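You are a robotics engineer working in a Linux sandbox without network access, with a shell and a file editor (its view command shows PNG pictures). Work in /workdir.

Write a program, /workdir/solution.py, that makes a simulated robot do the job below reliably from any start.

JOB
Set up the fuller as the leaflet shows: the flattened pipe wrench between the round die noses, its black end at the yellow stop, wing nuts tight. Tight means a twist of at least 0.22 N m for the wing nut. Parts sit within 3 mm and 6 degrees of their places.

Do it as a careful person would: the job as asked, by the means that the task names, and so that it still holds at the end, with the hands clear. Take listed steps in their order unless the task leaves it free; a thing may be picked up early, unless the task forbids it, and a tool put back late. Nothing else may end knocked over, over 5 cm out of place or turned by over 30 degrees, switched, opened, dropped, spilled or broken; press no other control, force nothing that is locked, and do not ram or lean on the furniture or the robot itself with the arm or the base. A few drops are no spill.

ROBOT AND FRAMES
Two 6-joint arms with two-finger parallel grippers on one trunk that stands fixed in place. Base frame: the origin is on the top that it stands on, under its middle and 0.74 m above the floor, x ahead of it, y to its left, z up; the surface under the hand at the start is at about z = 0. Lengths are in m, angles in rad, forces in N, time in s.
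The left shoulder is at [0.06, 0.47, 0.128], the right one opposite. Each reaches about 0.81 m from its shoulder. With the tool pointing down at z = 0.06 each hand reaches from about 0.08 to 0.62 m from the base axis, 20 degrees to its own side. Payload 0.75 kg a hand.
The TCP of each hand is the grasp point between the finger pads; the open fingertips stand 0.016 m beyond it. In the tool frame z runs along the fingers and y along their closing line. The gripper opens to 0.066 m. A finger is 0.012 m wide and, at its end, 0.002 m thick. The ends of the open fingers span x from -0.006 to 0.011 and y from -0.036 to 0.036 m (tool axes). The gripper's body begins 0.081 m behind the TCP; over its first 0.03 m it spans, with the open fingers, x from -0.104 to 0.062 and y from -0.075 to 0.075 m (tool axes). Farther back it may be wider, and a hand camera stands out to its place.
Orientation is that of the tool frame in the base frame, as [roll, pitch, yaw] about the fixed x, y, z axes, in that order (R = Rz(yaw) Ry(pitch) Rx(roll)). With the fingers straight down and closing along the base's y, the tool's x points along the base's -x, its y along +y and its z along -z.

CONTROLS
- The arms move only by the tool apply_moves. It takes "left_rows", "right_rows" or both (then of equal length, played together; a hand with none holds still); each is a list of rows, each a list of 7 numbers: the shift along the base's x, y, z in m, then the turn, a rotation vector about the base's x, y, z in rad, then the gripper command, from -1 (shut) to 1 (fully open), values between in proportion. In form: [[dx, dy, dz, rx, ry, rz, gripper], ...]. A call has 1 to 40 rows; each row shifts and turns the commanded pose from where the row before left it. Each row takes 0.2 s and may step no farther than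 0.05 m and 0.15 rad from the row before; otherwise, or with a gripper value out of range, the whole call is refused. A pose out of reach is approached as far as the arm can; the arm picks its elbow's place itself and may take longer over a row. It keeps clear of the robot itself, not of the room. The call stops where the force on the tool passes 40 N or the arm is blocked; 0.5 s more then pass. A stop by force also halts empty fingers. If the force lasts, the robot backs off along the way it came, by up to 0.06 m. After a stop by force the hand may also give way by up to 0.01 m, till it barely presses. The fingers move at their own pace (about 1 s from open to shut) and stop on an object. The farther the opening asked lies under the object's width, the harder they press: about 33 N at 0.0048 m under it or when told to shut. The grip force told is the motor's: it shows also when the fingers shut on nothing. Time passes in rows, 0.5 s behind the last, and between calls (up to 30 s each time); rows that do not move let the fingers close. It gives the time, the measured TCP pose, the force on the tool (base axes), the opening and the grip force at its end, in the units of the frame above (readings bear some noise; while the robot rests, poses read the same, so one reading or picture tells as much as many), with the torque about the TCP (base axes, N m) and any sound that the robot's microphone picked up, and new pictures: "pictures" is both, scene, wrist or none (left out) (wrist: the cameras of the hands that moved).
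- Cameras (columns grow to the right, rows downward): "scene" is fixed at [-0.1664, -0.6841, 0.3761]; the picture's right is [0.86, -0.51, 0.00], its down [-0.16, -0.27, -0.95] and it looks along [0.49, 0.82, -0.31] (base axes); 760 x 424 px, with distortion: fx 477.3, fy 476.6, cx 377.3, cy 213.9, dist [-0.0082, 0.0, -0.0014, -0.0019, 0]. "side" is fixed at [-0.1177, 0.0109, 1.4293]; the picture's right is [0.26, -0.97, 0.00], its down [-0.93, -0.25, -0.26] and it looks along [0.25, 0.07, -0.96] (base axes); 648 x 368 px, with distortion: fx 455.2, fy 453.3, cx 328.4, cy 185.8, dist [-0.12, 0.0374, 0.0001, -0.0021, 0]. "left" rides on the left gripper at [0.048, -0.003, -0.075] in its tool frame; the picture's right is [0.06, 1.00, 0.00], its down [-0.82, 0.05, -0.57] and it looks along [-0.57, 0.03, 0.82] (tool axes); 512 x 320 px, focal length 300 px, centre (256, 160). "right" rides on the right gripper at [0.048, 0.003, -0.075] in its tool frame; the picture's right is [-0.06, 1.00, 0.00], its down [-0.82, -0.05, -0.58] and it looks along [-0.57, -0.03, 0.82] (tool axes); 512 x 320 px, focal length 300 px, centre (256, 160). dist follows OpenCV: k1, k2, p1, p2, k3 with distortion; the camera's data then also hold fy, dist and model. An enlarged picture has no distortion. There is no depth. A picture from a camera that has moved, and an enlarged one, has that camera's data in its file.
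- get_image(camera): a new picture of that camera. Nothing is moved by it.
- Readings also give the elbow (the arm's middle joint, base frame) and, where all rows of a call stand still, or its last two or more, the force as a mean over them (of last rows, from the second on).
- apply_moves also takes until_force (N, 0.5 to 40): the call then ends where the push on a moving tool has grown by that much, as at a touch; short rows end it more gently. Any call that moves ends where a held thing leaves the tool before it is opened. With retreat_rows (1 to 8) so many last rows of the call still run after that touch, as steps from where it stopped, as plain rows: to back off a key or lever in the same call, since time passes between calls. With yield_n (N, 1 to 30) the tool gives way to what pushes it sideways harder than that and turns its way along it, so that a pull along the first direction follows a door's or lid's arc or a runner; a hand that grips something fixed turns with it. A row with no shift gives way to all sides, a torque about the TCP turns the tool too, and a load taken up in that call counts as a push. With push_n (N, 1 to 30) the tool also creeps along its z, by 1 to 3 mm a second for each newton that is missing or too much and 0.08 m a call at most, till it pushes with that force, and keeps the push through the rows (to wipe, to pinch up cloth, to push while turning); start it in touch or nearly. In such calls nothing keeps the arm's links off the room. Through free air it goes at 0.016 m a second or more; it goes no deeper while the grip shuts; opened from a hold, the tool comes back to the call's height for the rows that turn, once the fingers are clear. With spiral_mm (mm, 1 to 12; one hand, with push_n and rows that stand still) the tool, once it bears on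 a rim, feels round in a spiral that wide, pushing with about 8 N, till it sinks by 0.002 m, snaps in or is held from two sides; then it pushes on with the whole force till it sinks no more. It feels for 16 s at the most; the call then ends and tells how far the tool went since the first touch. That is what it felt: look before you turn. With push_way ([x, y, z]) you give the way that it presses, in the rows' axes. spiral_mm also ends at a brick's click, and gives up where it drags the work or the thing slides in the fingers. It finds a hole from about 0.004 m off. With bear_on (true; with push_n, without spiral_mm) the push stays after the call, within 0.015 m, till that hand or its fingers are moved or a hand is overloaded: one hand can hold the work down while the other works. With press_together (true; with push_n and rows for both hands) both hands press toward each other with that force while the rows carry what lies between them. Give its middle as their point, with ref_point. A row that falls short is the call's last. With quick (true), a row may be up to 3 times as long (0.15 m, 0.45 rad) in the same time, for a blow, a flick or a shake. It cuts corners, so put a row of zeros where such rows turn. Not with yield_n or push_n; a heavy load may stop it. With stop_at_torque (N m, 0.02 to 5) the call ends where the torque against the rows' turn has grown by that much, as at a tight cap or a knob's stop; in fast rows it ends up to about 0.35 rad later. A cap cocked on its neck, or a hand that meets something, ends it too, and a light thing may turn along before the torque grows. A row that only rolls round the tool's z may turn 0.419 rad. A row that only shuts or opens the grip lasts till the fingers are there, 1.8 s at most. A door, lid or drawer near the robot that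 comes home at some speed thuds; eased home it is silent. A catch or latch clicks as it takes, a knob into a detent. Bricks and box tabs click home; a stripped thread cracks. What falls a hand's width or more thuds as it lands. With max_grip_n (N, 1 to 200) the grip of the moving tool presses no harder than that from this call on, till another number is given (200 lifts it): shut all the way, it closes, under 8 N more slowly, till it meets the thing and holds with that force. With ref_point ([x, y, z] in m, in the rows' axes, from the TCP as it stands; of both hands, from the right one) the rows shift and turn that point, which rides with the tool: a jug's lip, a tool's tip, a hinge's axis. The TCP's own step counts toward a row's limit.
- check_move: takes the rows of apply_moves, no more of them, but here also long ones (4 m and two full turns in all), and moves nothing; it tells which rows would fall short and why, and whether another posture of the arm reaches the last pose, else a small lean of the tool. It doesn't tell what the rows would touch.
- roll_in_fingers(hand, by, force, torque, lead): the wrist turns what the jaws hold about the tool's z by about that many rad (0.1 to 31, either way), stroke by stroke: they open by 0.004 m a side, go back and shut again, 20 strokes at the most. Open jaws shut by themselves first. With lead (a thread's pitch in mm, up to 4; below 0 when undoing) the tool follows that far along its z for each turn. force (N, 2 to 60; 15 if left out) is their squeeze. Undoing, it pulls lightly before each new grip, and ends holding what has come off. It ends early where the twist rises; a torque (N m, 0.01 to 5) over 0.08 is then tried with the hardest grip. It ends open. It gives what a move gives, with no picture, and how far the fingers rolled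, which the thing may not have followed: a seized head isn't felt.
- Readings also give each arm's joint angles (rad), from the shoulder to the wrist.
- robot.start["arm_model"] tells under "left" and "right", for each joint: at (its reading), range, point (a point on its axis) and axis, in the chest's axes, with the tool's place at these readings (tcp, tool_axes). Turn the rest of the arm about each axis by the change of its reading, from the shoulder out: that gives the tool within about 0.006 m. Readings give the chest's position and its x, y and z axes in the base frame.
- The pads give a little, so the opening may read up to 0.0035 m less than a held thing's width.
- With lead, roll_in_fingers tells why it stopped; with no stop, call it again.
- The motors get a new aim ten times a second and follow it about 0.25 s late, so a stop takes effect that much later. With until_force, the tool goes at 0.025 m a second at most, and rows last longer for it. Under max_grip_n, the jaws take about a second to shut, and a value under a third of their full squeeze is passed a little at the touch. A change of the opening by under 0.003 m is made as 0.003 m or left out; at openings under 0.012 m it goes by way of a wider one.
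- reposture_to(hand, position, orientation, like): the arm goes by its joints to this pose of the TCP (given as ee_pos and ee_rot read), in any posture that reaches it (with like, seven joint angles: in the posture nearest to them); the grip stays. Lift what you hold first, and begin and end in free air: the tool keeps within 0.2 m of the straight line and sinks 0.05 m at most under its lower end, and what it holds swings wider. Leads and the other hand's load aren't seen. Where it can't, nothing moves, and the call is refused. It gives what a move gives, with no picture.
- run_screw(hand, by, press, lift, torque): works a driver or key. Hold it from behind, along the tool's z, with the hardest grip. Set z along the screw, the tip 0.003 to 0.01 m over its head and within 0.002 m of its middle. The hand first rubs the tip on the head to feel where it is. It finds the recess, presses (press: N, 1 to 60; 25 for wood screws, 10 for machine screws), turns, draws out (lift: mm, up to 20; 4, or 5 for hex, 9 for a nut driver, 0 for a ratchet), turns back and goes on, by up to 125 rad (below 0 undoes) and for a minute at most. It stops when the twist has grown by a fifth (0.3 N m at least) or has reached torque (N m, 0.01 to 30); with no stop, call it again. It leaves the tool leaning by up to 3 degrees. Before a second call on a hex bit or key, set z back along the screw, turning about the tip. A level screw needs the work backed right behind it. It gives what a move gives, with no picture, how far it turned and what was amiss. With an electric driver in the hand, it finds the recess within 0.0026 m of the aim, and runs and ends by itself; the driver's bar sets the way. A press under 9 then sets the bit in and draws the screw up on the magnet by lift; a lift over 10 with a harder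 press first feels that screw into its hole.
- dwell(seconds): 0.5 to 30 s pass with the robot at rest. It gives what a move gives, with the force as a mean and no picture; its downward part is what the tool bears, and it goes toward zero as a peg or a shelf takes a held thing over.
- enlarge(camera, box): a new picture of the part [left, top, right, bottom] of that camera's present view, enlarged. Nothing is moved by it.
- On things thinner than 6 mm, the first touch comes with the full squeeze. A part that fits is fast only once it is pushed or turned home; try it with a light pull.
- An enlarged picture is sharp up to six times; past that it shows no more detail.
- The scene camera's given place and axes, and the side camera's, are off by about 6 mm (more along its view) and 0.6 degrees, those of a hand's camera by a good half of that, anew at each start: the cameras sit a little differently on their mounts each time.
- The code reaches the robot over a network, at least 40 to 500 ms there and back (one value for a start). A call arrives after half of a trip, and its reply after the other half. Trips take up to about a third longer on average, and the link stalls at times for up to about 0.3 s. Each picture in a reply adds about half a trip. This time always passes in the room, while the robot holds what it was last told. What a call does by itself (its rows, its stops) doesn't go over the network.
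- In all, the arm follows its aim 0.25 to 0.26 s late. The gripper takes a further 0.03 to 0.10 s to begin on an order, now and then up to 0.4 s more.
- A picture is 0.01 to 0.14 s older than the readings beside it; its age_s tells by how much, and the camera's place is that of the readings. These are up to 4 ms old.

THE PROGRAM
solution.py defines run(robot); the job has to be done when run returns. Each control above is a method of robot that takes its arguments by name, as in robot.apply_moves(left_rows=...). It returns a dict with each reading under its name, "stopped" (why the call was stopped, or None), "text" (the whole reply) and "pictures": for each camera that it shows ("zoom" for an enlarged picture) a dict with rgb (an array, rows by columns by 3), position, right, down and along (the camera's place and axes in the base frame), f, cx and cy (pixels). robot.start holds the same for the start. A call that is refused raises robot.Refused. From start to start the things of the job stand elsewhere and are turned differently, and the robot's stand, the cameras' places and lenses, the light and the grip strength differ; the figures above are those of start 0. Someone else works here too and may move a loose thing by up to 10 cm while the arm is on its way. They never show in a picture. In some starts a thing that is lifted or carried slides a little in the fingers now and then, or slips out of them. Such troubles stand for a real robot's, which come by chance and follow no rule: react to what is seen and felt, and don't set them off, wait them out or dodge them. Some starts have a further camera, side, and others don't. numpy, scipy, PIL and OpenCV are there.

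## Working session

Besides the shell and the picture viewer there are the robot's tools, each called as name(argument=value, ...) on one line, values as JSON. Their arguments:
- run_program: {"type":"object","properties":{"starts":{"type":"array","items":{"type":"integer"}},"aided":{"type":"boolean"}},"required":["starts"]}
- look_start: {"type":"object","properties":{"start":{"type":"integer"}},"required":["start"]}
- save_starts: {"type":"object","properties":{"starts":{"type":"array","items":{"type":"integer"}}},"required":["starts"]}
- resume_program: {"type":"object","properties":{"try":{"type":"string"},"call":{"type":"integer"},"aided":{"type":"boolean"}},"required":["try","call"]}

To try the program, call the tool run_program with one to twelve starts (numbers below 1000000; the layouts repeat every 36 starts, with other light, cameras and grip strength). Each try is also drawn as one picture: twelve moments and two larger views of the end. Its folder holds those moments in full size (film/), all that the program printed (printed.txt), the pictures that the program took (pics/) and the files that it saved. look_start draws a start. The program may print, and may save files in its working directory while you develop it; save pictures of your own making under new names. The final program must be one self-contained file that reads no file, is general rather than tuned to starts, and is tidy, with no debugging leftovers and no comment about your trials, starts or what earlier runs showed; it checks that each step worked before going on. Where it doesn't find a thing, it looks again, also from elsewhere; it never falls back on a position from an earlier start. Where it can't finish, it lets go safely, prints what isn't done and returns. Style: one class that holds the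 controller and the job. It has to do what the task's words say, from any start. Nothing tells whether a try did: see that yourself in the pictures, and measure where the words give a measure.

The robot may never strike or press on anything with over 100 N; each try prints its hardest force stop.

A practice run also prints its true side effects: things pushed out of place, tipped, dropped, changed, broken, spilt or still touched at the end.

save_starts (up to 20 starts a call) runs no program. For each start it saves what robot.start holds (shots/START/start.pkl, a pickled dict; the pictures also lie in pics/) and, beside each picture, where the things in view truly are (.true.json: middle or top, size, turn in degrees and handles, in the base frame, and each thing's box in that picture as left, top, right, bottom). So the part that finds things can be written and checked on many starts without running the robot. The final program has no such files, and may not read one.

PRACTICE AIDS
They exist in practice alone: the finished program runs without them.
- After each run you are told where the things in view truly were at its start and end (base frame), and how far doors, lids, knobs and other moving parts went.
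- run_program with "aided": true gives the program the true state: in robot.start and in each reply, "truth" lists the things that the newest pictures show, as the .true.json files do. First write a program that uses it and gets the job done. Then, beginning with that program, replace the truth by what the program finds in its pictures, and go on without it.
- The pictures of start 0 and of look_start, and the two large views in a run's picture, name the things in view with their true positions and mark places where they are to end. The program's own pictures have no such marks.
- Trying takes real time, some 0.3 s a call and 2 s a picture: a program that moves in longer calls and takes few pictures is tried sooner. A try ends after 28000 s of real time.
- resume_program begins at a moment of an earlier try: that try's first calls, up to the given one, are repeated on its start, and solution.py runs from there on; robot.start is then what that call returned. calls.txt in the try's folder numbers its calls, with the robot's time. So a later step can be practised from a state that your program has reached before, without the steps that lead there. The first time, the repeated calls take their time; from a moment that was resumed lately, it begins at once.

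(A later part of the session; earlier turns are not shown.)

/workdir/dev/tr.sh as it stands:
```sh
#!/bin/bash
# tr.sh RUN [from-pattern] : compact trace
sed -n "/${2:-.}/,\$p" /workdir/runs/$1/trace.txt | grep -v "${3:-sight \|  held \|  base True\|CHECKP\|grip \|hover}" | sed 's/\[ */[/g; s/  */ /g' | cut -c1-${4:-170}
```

run_program(starts=[5])

```text
start 5: the program ran to its end; ended at 73 s after 59 calls; force stops 0; side effects: none; picture: runs/020_start5/film.png
truly, at the start (base frame, m): short round-nosed die middle [0.25, -0.3, 0.021], turned -90.0 degrees; stock rest middle [0.063, 0.22, 0.023], turned 165.0 degrees; flattened pipe wrench middle [0.196, 0.333, 0.008], turned 81.0 degrees; die guide middle [0.424, 0.205, 0.013], turned 134.0 degrees; long round-nosed die middle [0.32, -0.38, 0.036], turned -90.0 degrees; spacer sleeve middle [0.367, -0.216, 0.027], turned -119.0 degrees; spacer sleeve middle [0.231, -0.102, 0.027], turned 106.0 degrees; wing nut middle [0.141, -0.284, 0.012], turned -125.0 degrees; wing nut middle [0.153, -0.352, 0.012], turned -139.0 degrees; short flat die middle [0.25, -0.38, 0.021], turned -90.0 degrees; long flat die middle [0.32, -0.3, 0.036], turned -90.0 degrees; work gloves middle [0.611, 0.467, 0.013], turned -90.0 degrees; chain middle [0.61, -0.545, 0.025], turned -90.0 degrees
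truly, at the end (base frame, m): short round-nosed die middle [0.25, -0.3, 0.021], turned -90.0 degrees; stock rest middle [0.063, 0.22, 0.023], turned 165.0 degrees; flattened pipe wrench middle [0.196, 0.333, 0.008], turned 81.0 degrees; die guide middle [0.424, 0.205, 0.013], turned 134.0 degrees; long round-nosed die middle [0.32, -0.38, 0.036], turned -90.0 degrees; spacer sleeve middle [0.367, -0.216, 0.027], turned -119.0 degrees; spacer sleeve middle [0.231, -0.102, 0.027], turned 106.0 degrees; wing nut middle [0.141, -0.284, 0.012], turned -125.0 degrees; wing nut middle [0.153, -0.352, 0.012], turned -139.0 degrees; long flat die middle [0.32, -0.3, 0.036], turned -90.0 degrees; short flat die middle [0.25, -0.38, 0.021], turned -90.0 degrees; leaflet middle [0.626, -0.079, 0.133], turned -91.0 degrees; work gloves middle [0.611, 0.467, 0.013], turned -90.0 degrees
```

```bash
cd /workdir && cat runs/020_start5/trace.txt | sed 's/\[ */[/g; s/  */ /g'| cut -c1-250
```

```text
2 5s dwell [-0.4 1.7 -2.5 -0.3 -0.6 0.6] [0.6 0.5 0. ] [-4.3 -7.5 -3.3] [991. 279. 1290. 5. 1569. 986.]
3 6s dwell [-0.1 2.3 -3.8 -0.3 0. 0.9] [0.6 0.7 0.1] [-2.9 -8.5 -3.1] [991. 279. 1290. 5. 1569. 986.]
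4 7s dwell [-0.2 2.9 -4.8 -0.3 0.6 0.8] [0.7 0.8 0.2] [-4.3 -6.8 -3.8] [991. 281. 1290. 5. 1569. 986.]
5 8s dwell [-0.1 3.2 -5.6 -0.3 1.1 0.9] [0.7 0.9 0.3] [-3.6 -7. -2.9] [991. 281. 1288. 5. 1569. 986.]
6 9s zero [0. 3.5 -6.1 -0.3 1.2 1. ] [0.7 1. 0.3] [-3.7 -6.4 -2.9] [991. 281. 1288. 5. 1569. 986.]
7 10s zero [-0. 4. -7.5 -0.3 2.1 1. ] [0.8 1.1 0.5] [-3.2 -6.3 -1.1] [993. 281. 1288. 5. 1569. 986.]
8 10s zero [-0. 4. -7.5 -0.3 2.1 1. ] [0.8 1.1 0.5] [-3.7 -5.8 -2.5] [993. 281. 1288. 5. 1569. 986.]
9 11s zero [-0.1 4.5 -8.6 -0.3 2.7 0.9] [0.9 1.2 0.6] [-3.3 -5.8 -2.1] [993. 281. 1288. 5. 1569. 986.]
10 12s zero [0. 4.8 -9. -0.3 2.9 1. ] [0.9 1.3 0.6] [-3.8 -6. -3.1] [993. 281. 1286. 5. 1571. 986.]
11 15s dwell2 [0.3 5.4 -10.3 -0.3 3.5 1.3] [0.9 1.5 0.7] [-2.5 -4.6 -1.9] [993. 281. 1286. 5. 1571. 986.]
12 17s dwell2 [0.4 5.7 -10.7 -0.3 3.6 1.4] [0.9 1.6 0.7] [-2.3 -4.8 -1. ] [993. 283. 1285. 5. 1571. 986.]
13 20s zero10 [1. 5.9 -10.7 -0.3 3.4 2. ] [0.7 1.8 0.6] [-2. -4.3 -2.3] [993. 283. 1285. 5. 1571. 986.]
14 22s zero10 [1.9 5.4 -10. -2. 2. 2.9] [0.7 1.9 0.6] [-1.4 -4.7 -1. ] [993. 283. 1285. 5. 1571. 986.]
15 25s zero10 [2. 5.8 -10.4 -2. 2.2 3. ] [0.7 2. 0.6] [-1.9 -2.5 0.3] [993. 283. 1283. 5. 1571. 986.]
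16 26s z-1 [2.2 6.1 -10.9 -2. 2.3 3.2] [0.7 2.1 0.6] [-0.3 -0.6 1.7] [993. 283. 1283. 5. 1571. 986.]
17 26s z-1 [1.7 5.7 -8.9 -0.3 -5.3 2.7] [1.2 3.1 0.2] [1.3 3.1 2.9] [993. 283. 1285. 5. 1564. 988.]
18 27s z-1 [2.4 5.3 -7.8 -2. -7.2 3.4] [1.3 3.2 0. ] [1.5 2. 2.7] [993. 283. 1285. 5. 1564. 988.]
19 28s z-1 [2. 5.7 -5.1 -2. -10.4 3. ] [1.5 3.2 -1. ] [1.9 2. 5.1] [993. 283. 1288. 5. 1560. 988.]
20 29s z-1 [1.9 6.8 -3.3 -0.3 -12.1 2.8] [1.3 3.4 -2. ] [2.2 1.2 3.6] [993. 284. 1292. 5. 1557. 988.]
21 29s z-1 [1.4 5.6 3.2 -0.3 -17.4 2.3] [1.3 3. -3.4] [1.9 3.3 3.6] [993. 284. 1297. 5. 1553. 988.]
22 30s z-1 [2.3 6.4 4.9 -1.4 -18.3 3.2] [1.1 3. -4.3] [2.4 1.8 2.7] [993. 284. 1299. 5. 1552. 988.]
23 31s z-1 [2. 5.9 10.4 -1.4 -23.2 2.9] [1.1 2.8 -5.7] [2.1 3. 2.4] [995. 284. 1304. 5. 1546. 988.]
24 32s z-1 [1.3 6.8 14.4 0.2 -27. 2.1] [1.1 2.8 -7.3] [2.9 2.2 3.1] [995. 284. 1309. 5. 1543. 988.]
25 32s z-1 [2.1 6.3 16.4 -1.4 -29.7 3. ] [1.1 2.9 -7.7] [1.8 3.7 2.7] [995. 284. 1309. 5. 1541. 988.]
26 33s z+1 [2.3 6.2 17.6 -1.4 -30.7 3.2] [1. 2.9 -8. ] [2.9 3.2 2.9] [995. 284. 1311. 5. 1539. 988.]
27 34s z+1 [1.5 6.7 17.2 0.3 -26.1 2.3] [0.6 2.2 -8.1] [-2.2 -4.6 -1.5] [995. 284. 1311. 5. 1543. 988.]
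28 35s z+1 [2. 6.6 17.3 -0.8 -24.5 2.9] [0.4 1.9 -8.1] [-1.9 -2.4 -1. ] [995. 284. 1311. 5. 1545. 988.]
29 36s z+1 [2. 6.6 17. -0.8 -24.2 2.9] [0.4 1.9 -8. ] [-1.5 -2.1 -1.6] [995. 284. 1311. 5. 1546. 988.]
30 36s z+1 [2.9 6.2 17.6 -1.2 -18.4 3.8] [-0.6 1. -8. ] [-2.8 -4.8 -3.7] [995. 284. 1311. 5. 1552. 988.]
31 37s z+1 [1.8 7.2 10. -0.6 -12.7 2.7] [0. 1.2 -6.2] [-4. -5.7 -3.4] [995. 284. 1306. 3. 1555. 988.]
32 38s z+1 [2.2 7.6 8.8 -1.2 -11. 3.2] [-0.1 1.2 -6. ] [-2. -4.1 -3.7] [995. 284. 1304. 3. 1557. 988.]
33 39s z+1 [3.1 8.4 0.7 -2.3 -5.6 4.1] [0.1 1.8 -3.9] [-3.7 -6.4 -2.6] [995. 284. 1297. 3. 1562. 988.]
34 39s z+1 [2.3 7.7 1.3 -0.3 -6.8 3.2] [0.1 1.9 -3.8] [-3.3 -4.9 -3.6] [995. 284. 1297. 3. 1562. 988.]
35 40s z+1 [2.4 6.7 -2.5 -0.3 -2. 3.4] [-0.1 1.7 -2.2] [-3.4 -7.8 -3.3] [995. 284. 1292. 3. 1567. 988.]
36 41s y-1 [2.2 7.4 -5.8 -0.3 0.7 3.2] [0.1 1.8 -1.5] [0.3 0.9 -0.2] [995. 284. 1288. 3. 1569. 988.]
37 42s y-1 [2.6 6.5 -4.5 -0.8 -2.5 3.6] [0.2 2.1 -1.5] [3.4 4.9 2. ] [995. 284. 1288. 3. 1567. 988.]
38 42s y-1 [2.6 6.5 -4.2 -0.8 -2.9 3.6] [0.2 2.1 -1.6] [2.5 4.3 2.1] [995. 284. 1288. 3. 1567. 988.]
39 43s y-1 [3.2 8.5 -2.5 -1.4 -2.1 4.1] [-0.1 1.9 -3. ] [4.5 5.9 2.3] [995. 284. 1293. 3. 1566. 988.]
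40 44s y-1 [2.3 6.5 2.8 -1.2 -3.9 3.3] [-0.3 1. -3.7] [4.7 8.3 2.6] [995. 284. 1295. 3. 1566. 988.]
41 45s y-1 [2.5 7.7 5.1 -0.6 -4.6 3.5] [-0.6 0.9 -4.9] [5. 8.4 1.8] [995. 284. 1302. 3. 1564. 988.]
42 46s y-1 [2.5 6.9 9.5 -0. -5.5 3.4] [-1.1 0.3 -5.9] [5.9 10.2 2.8] [995. 284. 1304. 3. 1564. 988.]
43 46s y-1 [1.1 2.7 15. -1.7 -7.9 4. ] [-0.8 -1. -5.7] [5.5 9.6 1.7] [993. 279. 1309. 3. 1562. 988.]
44 47s y+1 [0.9 1.6 17.9 -1.7 -9.7 3.8] [-0.9 -1.3 -6.1] [1.9 4.6 0.1] [993. 279. 1312. 3. 1560. 988.]
45 48s y+1 [0.2 1.9 17.2 -0. -8.2 3.1] [-1. -1.4 -6. ] [0.8 2.2 -2.3] [993. 278. 1312. 3. 1560. 988.]
46 49s y+1 [0.9 1.1 17.7 -1.7 -9. 3.9] [-1. -1.4 -5.8] [-0.6 -1.3 -3. ] [993. 278. 1312. 3. 1560. 988.]
47 50s y+1 [0.8 1.3 17.1 -1.7 -8.6 3.7] [-0.9 -1.4 -5.7] [-2.1 -3.9 -3.2] [993. 278. 1311. 3. 1560. 988.]
48 50s y+1 [0.7 1.2 8.3 -2.3 -2.4 3.7] [-0.5 -1. -3. ] [-3.5 -4.9 -2.8] [993. 278. 1304. 3. 1566. 988.]
49 51s y+1 [-0.1 0.3 6.5 -1.5 -2.8 2.8] [-0.1 -0.8 -2.1] [-4.2 -6.5 -4.7] [993. 278. 1300. 3. 1567. 988.]
50 52s y+1 [-0.2 1.5 -2.2 -0.3 2.9 2.8] [0.1 -0.1 0. ] [-4.4 -7.9 -3. ] [993. 278. 1293. 3. 1571. 988.]
51 53s y+1 [-0.4 0.9 -4. -0.8 2.5 2.6] [0.5 0.1 0.8] [-5.2 -8. -3.5] [993. 279. 1290. 3. 1573. 988.]
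52 56s slow z-1 [0.1 5. 30.1 -0.1 -45.9 2.8] [1.8 2.8 -11.2] [0.7 0.1 3.5] [993. 281. 1325. 3. 1522. 988.]
53 58s dwell [0.3 4.3 32.4 -0.1 -47.5 3.1] [1.6 2.7 -11.6] [1. -0.3 2.8] [993. 281. 1326. 3. 1522. 988.]
54 61s slow z+1 [1.1 6.7 -3.2 -0.3 -1.3 4.1] [0.4 1.4 -2. ] [-3.5 -6.7 -4.2] [993. 283. 1292. 3. 1567. 988.]
55 63s dwell [1.2 7.1 -4.4 -0.3 -0.5 4.2] [0.4 1.5 -1.8] [-4. -4.8 -2.5] [993. 283. 1292. 3. 1567. 988.]
56 66s slow z-1 [2. 6.5 29.5 -1.2 -45.2 4.8] [1.3 3.2 -11.7] [0.9 1.6 3.4] [995. 284. 1323. 3. 1524. 990.]
57 68s dwell [2.1 6. 31.5 -1.2 -46.7 4.9] [1.2 3.1 -12.1] [1.4 1.2 3.3] [995. 284. 1325. 3. 1524. 990.]
58 72s slow z+1 [1.6 7.3 -1.7 0.2 -0.5 2.6] [-0.1 1.2 -2.7] [-3.3 -6.7 -3.6] [995. 284. 1293. 3. 1569. 990.]
59 73s dwell [2.5 6.8 -2. -1.5 -0.8 3.5] [-0.1 1.3 -2.4] [-2.9 -5.6 -2.7] [995. 284. 1292. 3. 1569. 990.]
59 73s END cpu 0.27
```

```bash
cd /workdir && dev/tr.sh 014_start5 LEG "sight \|CHECKP\|base True" 200 | head -32; dev/tr.sh 014_start25 LEG | head -60; ls runs/014_start25/film
```

```text
32 54s LEG short die right 0.38 True 0.00
43 82s grip short die [0.3 0.7 0. -0.8 0.7 -10.2] 13.40 14.00
45 84s held short die 0.52 [0.8 -0. 1.3 -1.3 3.9 6.1]
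48 90s held short die 0.36 [0.4 -0.1 1.3 -1. -24.8 3. ]
48 90s hover [-1.8 0.4 30.9 21.2 3.6 -3.5]
51 92s held short die 0.41 [3.1 0.1 0.1 0.1 70.8 2.2]
51 92s hover [0.4 -2.3 21.1 -68.4 -2.3 -0.9]
55 96s lower [0.4 2.2 12.6 20. -7.4 4.4] [0.8 1.8 10.2]
56 97s held short die 0.35 [-0. 0. 0.2 0.1 -2.2 0.6]
57 114s spiral [0.3 1.5 8.1 27.2 -12.1 -3.8] 0]]
58 116s lower [-0. 0.6 6.3 13.4 -7. 1.3] [-9.3 -17. 21.4]
59 116s held short die 0.37 [-2.3 0. -1.1 -0.2 -42.4 0. ]
60 134s spiral [-0.2 -1. 6.7 44.2 -12.5 22.1] 0.0, 1.0]]
61 135s lower [-0.2 -1. 5.3 5.2 -8. 3.4] [-5.1 -23.3 23.3]
62 136s held short die 0.49 [-1.1 -0.1 0.1 0.3 -28.2 -1. ]
63 153s spiral [-0.8 -3. 4.8 12.3 -7.7 -33.4] 0.0, 1.0]]
64 153s held short die 0.50 [-0.2 0. -0.2 0.3 -9.1 -6.4]
64 153s seated [-0.7 -2.7 4.9 21.3 -8. -27.1]
68 158s placed True [-0.9 -2.2 0.7 21.5 -8.2 -31.2]
72 164s LEG stock rest left 1.48 True 20.00
83 183s grip stock rest [0.2 -0.7 2.2 7.6 -5.6 0.3] 13.60 14.00
85 185s held stock rest 0.59 [-0.9 0.2 0.6 -4.6 -8.8 0.5]
85 185s base False 0.00 [0. 0. 0. 0. 0. 0.]
88 193s held stock rest 0.54 [0.6 0. 2.2 -1.1 -10.8 -1.5]
88 193s hover [-1. -1.8 32.2 -11. -2.2 13.4]
90 194s held stock rest 0.53 [-0.1 -0. 0.2 0.1 -0.2 -0.9]
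90 194s hover [-1.1 0.3 19.9 -3.3 4.5 -7.6]
93 198s lower [0.1 -1.2 1.7 1. 0.4 3.4] [-0.9 -2.4 1.3]
94 199s lower [0.2 -2.1 -0.3 -9. 1.4 3.4] [0.4 0.1 12.2]
95 200s held stock rest 0.50 [0.9 -0. -0.9 0.9 10.2 1.2]
95 200s seated [0.2 -0.9 0.2 1.1 2. 1.8]
99 205s placed True [0.3 -0.9 0. -1.7 2.4 1.2]
32 56s LEG short die right 0.55 True 10.00
54 98s lower [0.5 1.6 9.3 13.8 -7.3 0.3] [-1.3 -1.4 6.5]
55 100s lower [-0.3 2.9 -0.4 15.7 -7.5 5.5] [-0.4 0.6 4.6]
56 100s seated [-0.4 2.4 -1.2 -19.5 -6. 0.5]
60 106s placed True [-0.5 -0.5 -0. -18.9 -5.5 -7.4]
64 113s LEG stock rest left 0.53 True 10.00
87 144s lower [0.3 -0.8 3.6 -8. -2. 2.8] [0.2 -2.5 1.1]
88 146s lower [0.2 -1. -0.4 -9.9 -6. -0.7] [1. -1.7 11.3]
89 146s seated [0.1 -0.4 -0.1 -2.1 -4. 0.6]
93 153s placed True [-0.1 -0.5 0. -2.3 -1.1 -0. ]
95 153s LEG wrench left 0.42 True 0.00
106 168s base False 0.00 [0. 0. 0. 0. 0. 0.]
117 186s lower [-2. -0.8 10.1 0. -0.1 -1.2] [-0.3 0.3 1.9]
118 188s lower [1.1 -0.4 2.7 -5.1 -2.2 -3.6] [0.7 -1.4 3.1]
119 189s lower [1.2 -0.2 1.9 -3.1 -2.2 -3.9] [0.9 0.4 1.7]
121 191s seated [0.6 0.9 2.4 -4.5 -62.1 -17.1]
125 197s placed True [4.2 0.8 6.6 0.3 -44.9 -33.9]
129 212s LEG sleeve right 0.00 True 0.00
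152 240s lower [-0. -0.5 76.1 -0.2 -3.4 -0.2] [0.7 1.1 1.9]
153 242s lower [-0.1 -0.4 63. 2.7 -6.4 -0. ] [-0.7 0.5 2.5]
154 244s lower [-0.1 -0.5 51.1 5.2 -8. 0.1] [0.2 0.9 1.4]
155 246s lower [-0.4 -0.3 39.3 9.7 -8.5 0.2] [-2. -1.8 -0.1]
156 248s lower [-0.2 -0.5 27.3 6.4 -6.2 -1.7] [0.4 -0.4 1.6]
157 250s lower [-0.3 -0.2 14.1 3.9 -4.6 -1.6] [-1.1 -2. 1.3]
158 252s lower [0.1 -0.1 2.7 6.4 -6.2 -1.4] [0.2 1.6 1.3]
159 253s lower [0.1 0.1 1.1 8.1 -7.3 -1.4] [2. 3.8 2.1]
160 254s seated [0.5 -0.2 0.5 6.9 -8.6 0.6]
164 259s placed False [0.4 -0.2 0.5 6.9 -8.6 0.4]
168 267s LEG sleeve left 0.67 True 10.00
171 274s SETBACK it is not where it was
171 274s END cpu 36.05
00_0s.png
01_19s.png
02_37s.png
03_56s.png
04_81s.png
05_100s.png
06_120s.png
07_142s.png
08_168s.png
09_207s.png
10_244s.png
11_274s.png
```

View /workdir/runs/014_start25/film.png

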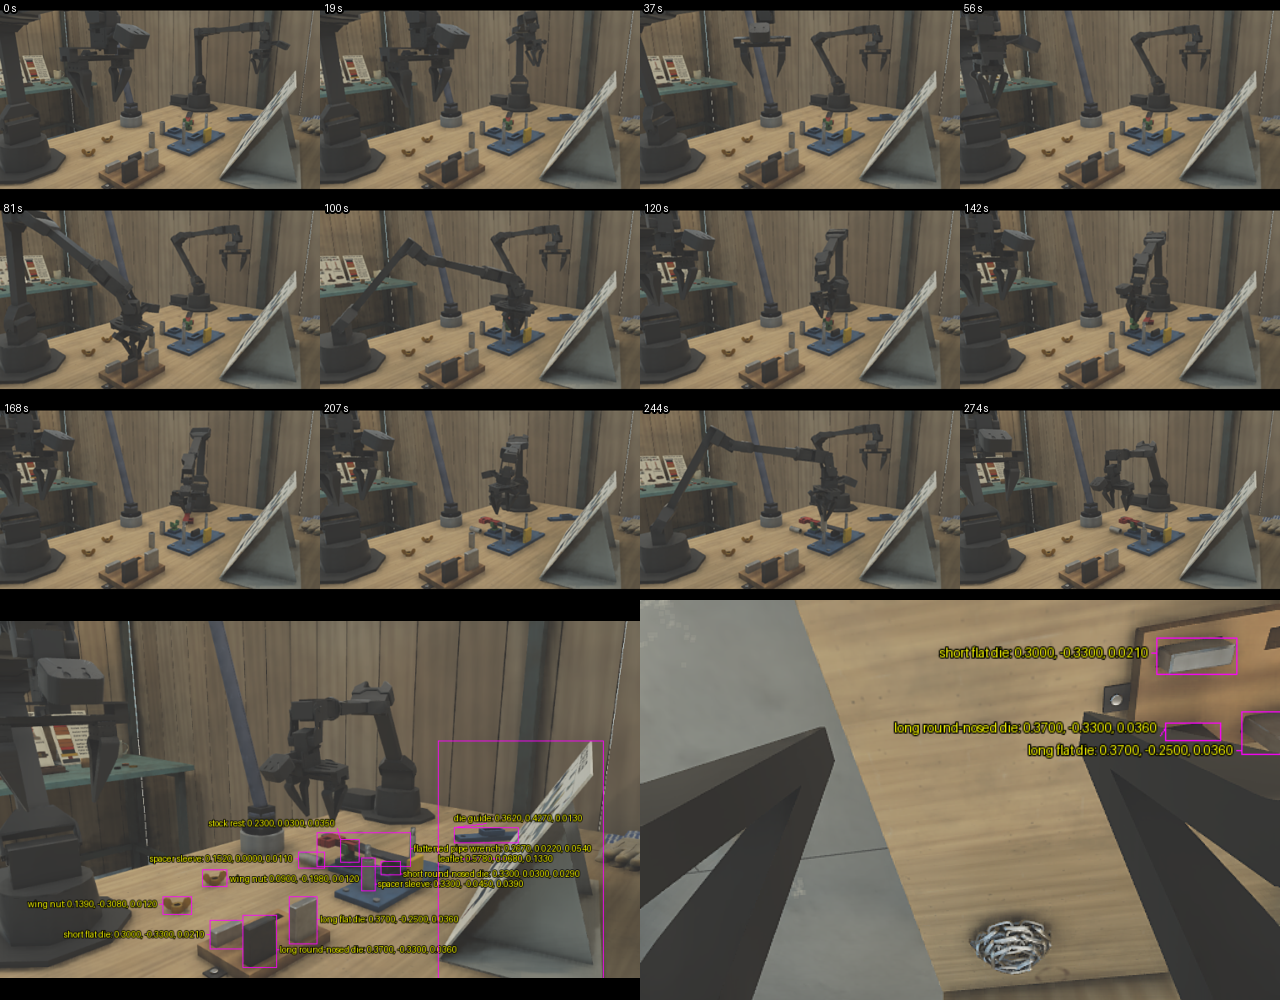

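```bash
cd /workdir && python3 - <<'EOF'
import cv2,glob,numpy as np
fs=sorted(glob.glob('runs/014_start5/s00[456]*_held_short_die.jpg'))
ims=[cv2.resize(cv2.imread(f)[20:260,156:356],None,fx=2,fy=2,interpolation=cv2.INTER_CUBIC) for f in fs]
print(fs)
while len(ims)%4: ims.append(ims[0]*0)
cv2.imwrite('/tmp/s.jpg',np.vstack([np.hstack(ims[i:i+4]) for i in range(0,len(ims),4)]))
EOF
```

```text
['runs/014_start5/s0045_held_short_die.jpg', 'runs/014_start5/s0048_held_short_die.jpg', 'runs/014_start5/s0051_held_short_die.jpg', 'runs/014_start5/s0056_held_short_die.jpg', 'runs/014_start5/s0059_held_short_die.jpg', 'runs/014_start5/s0062_held_short_die.jpg', 'runs/014_start5/s0064_held_short_die.jpg']
```

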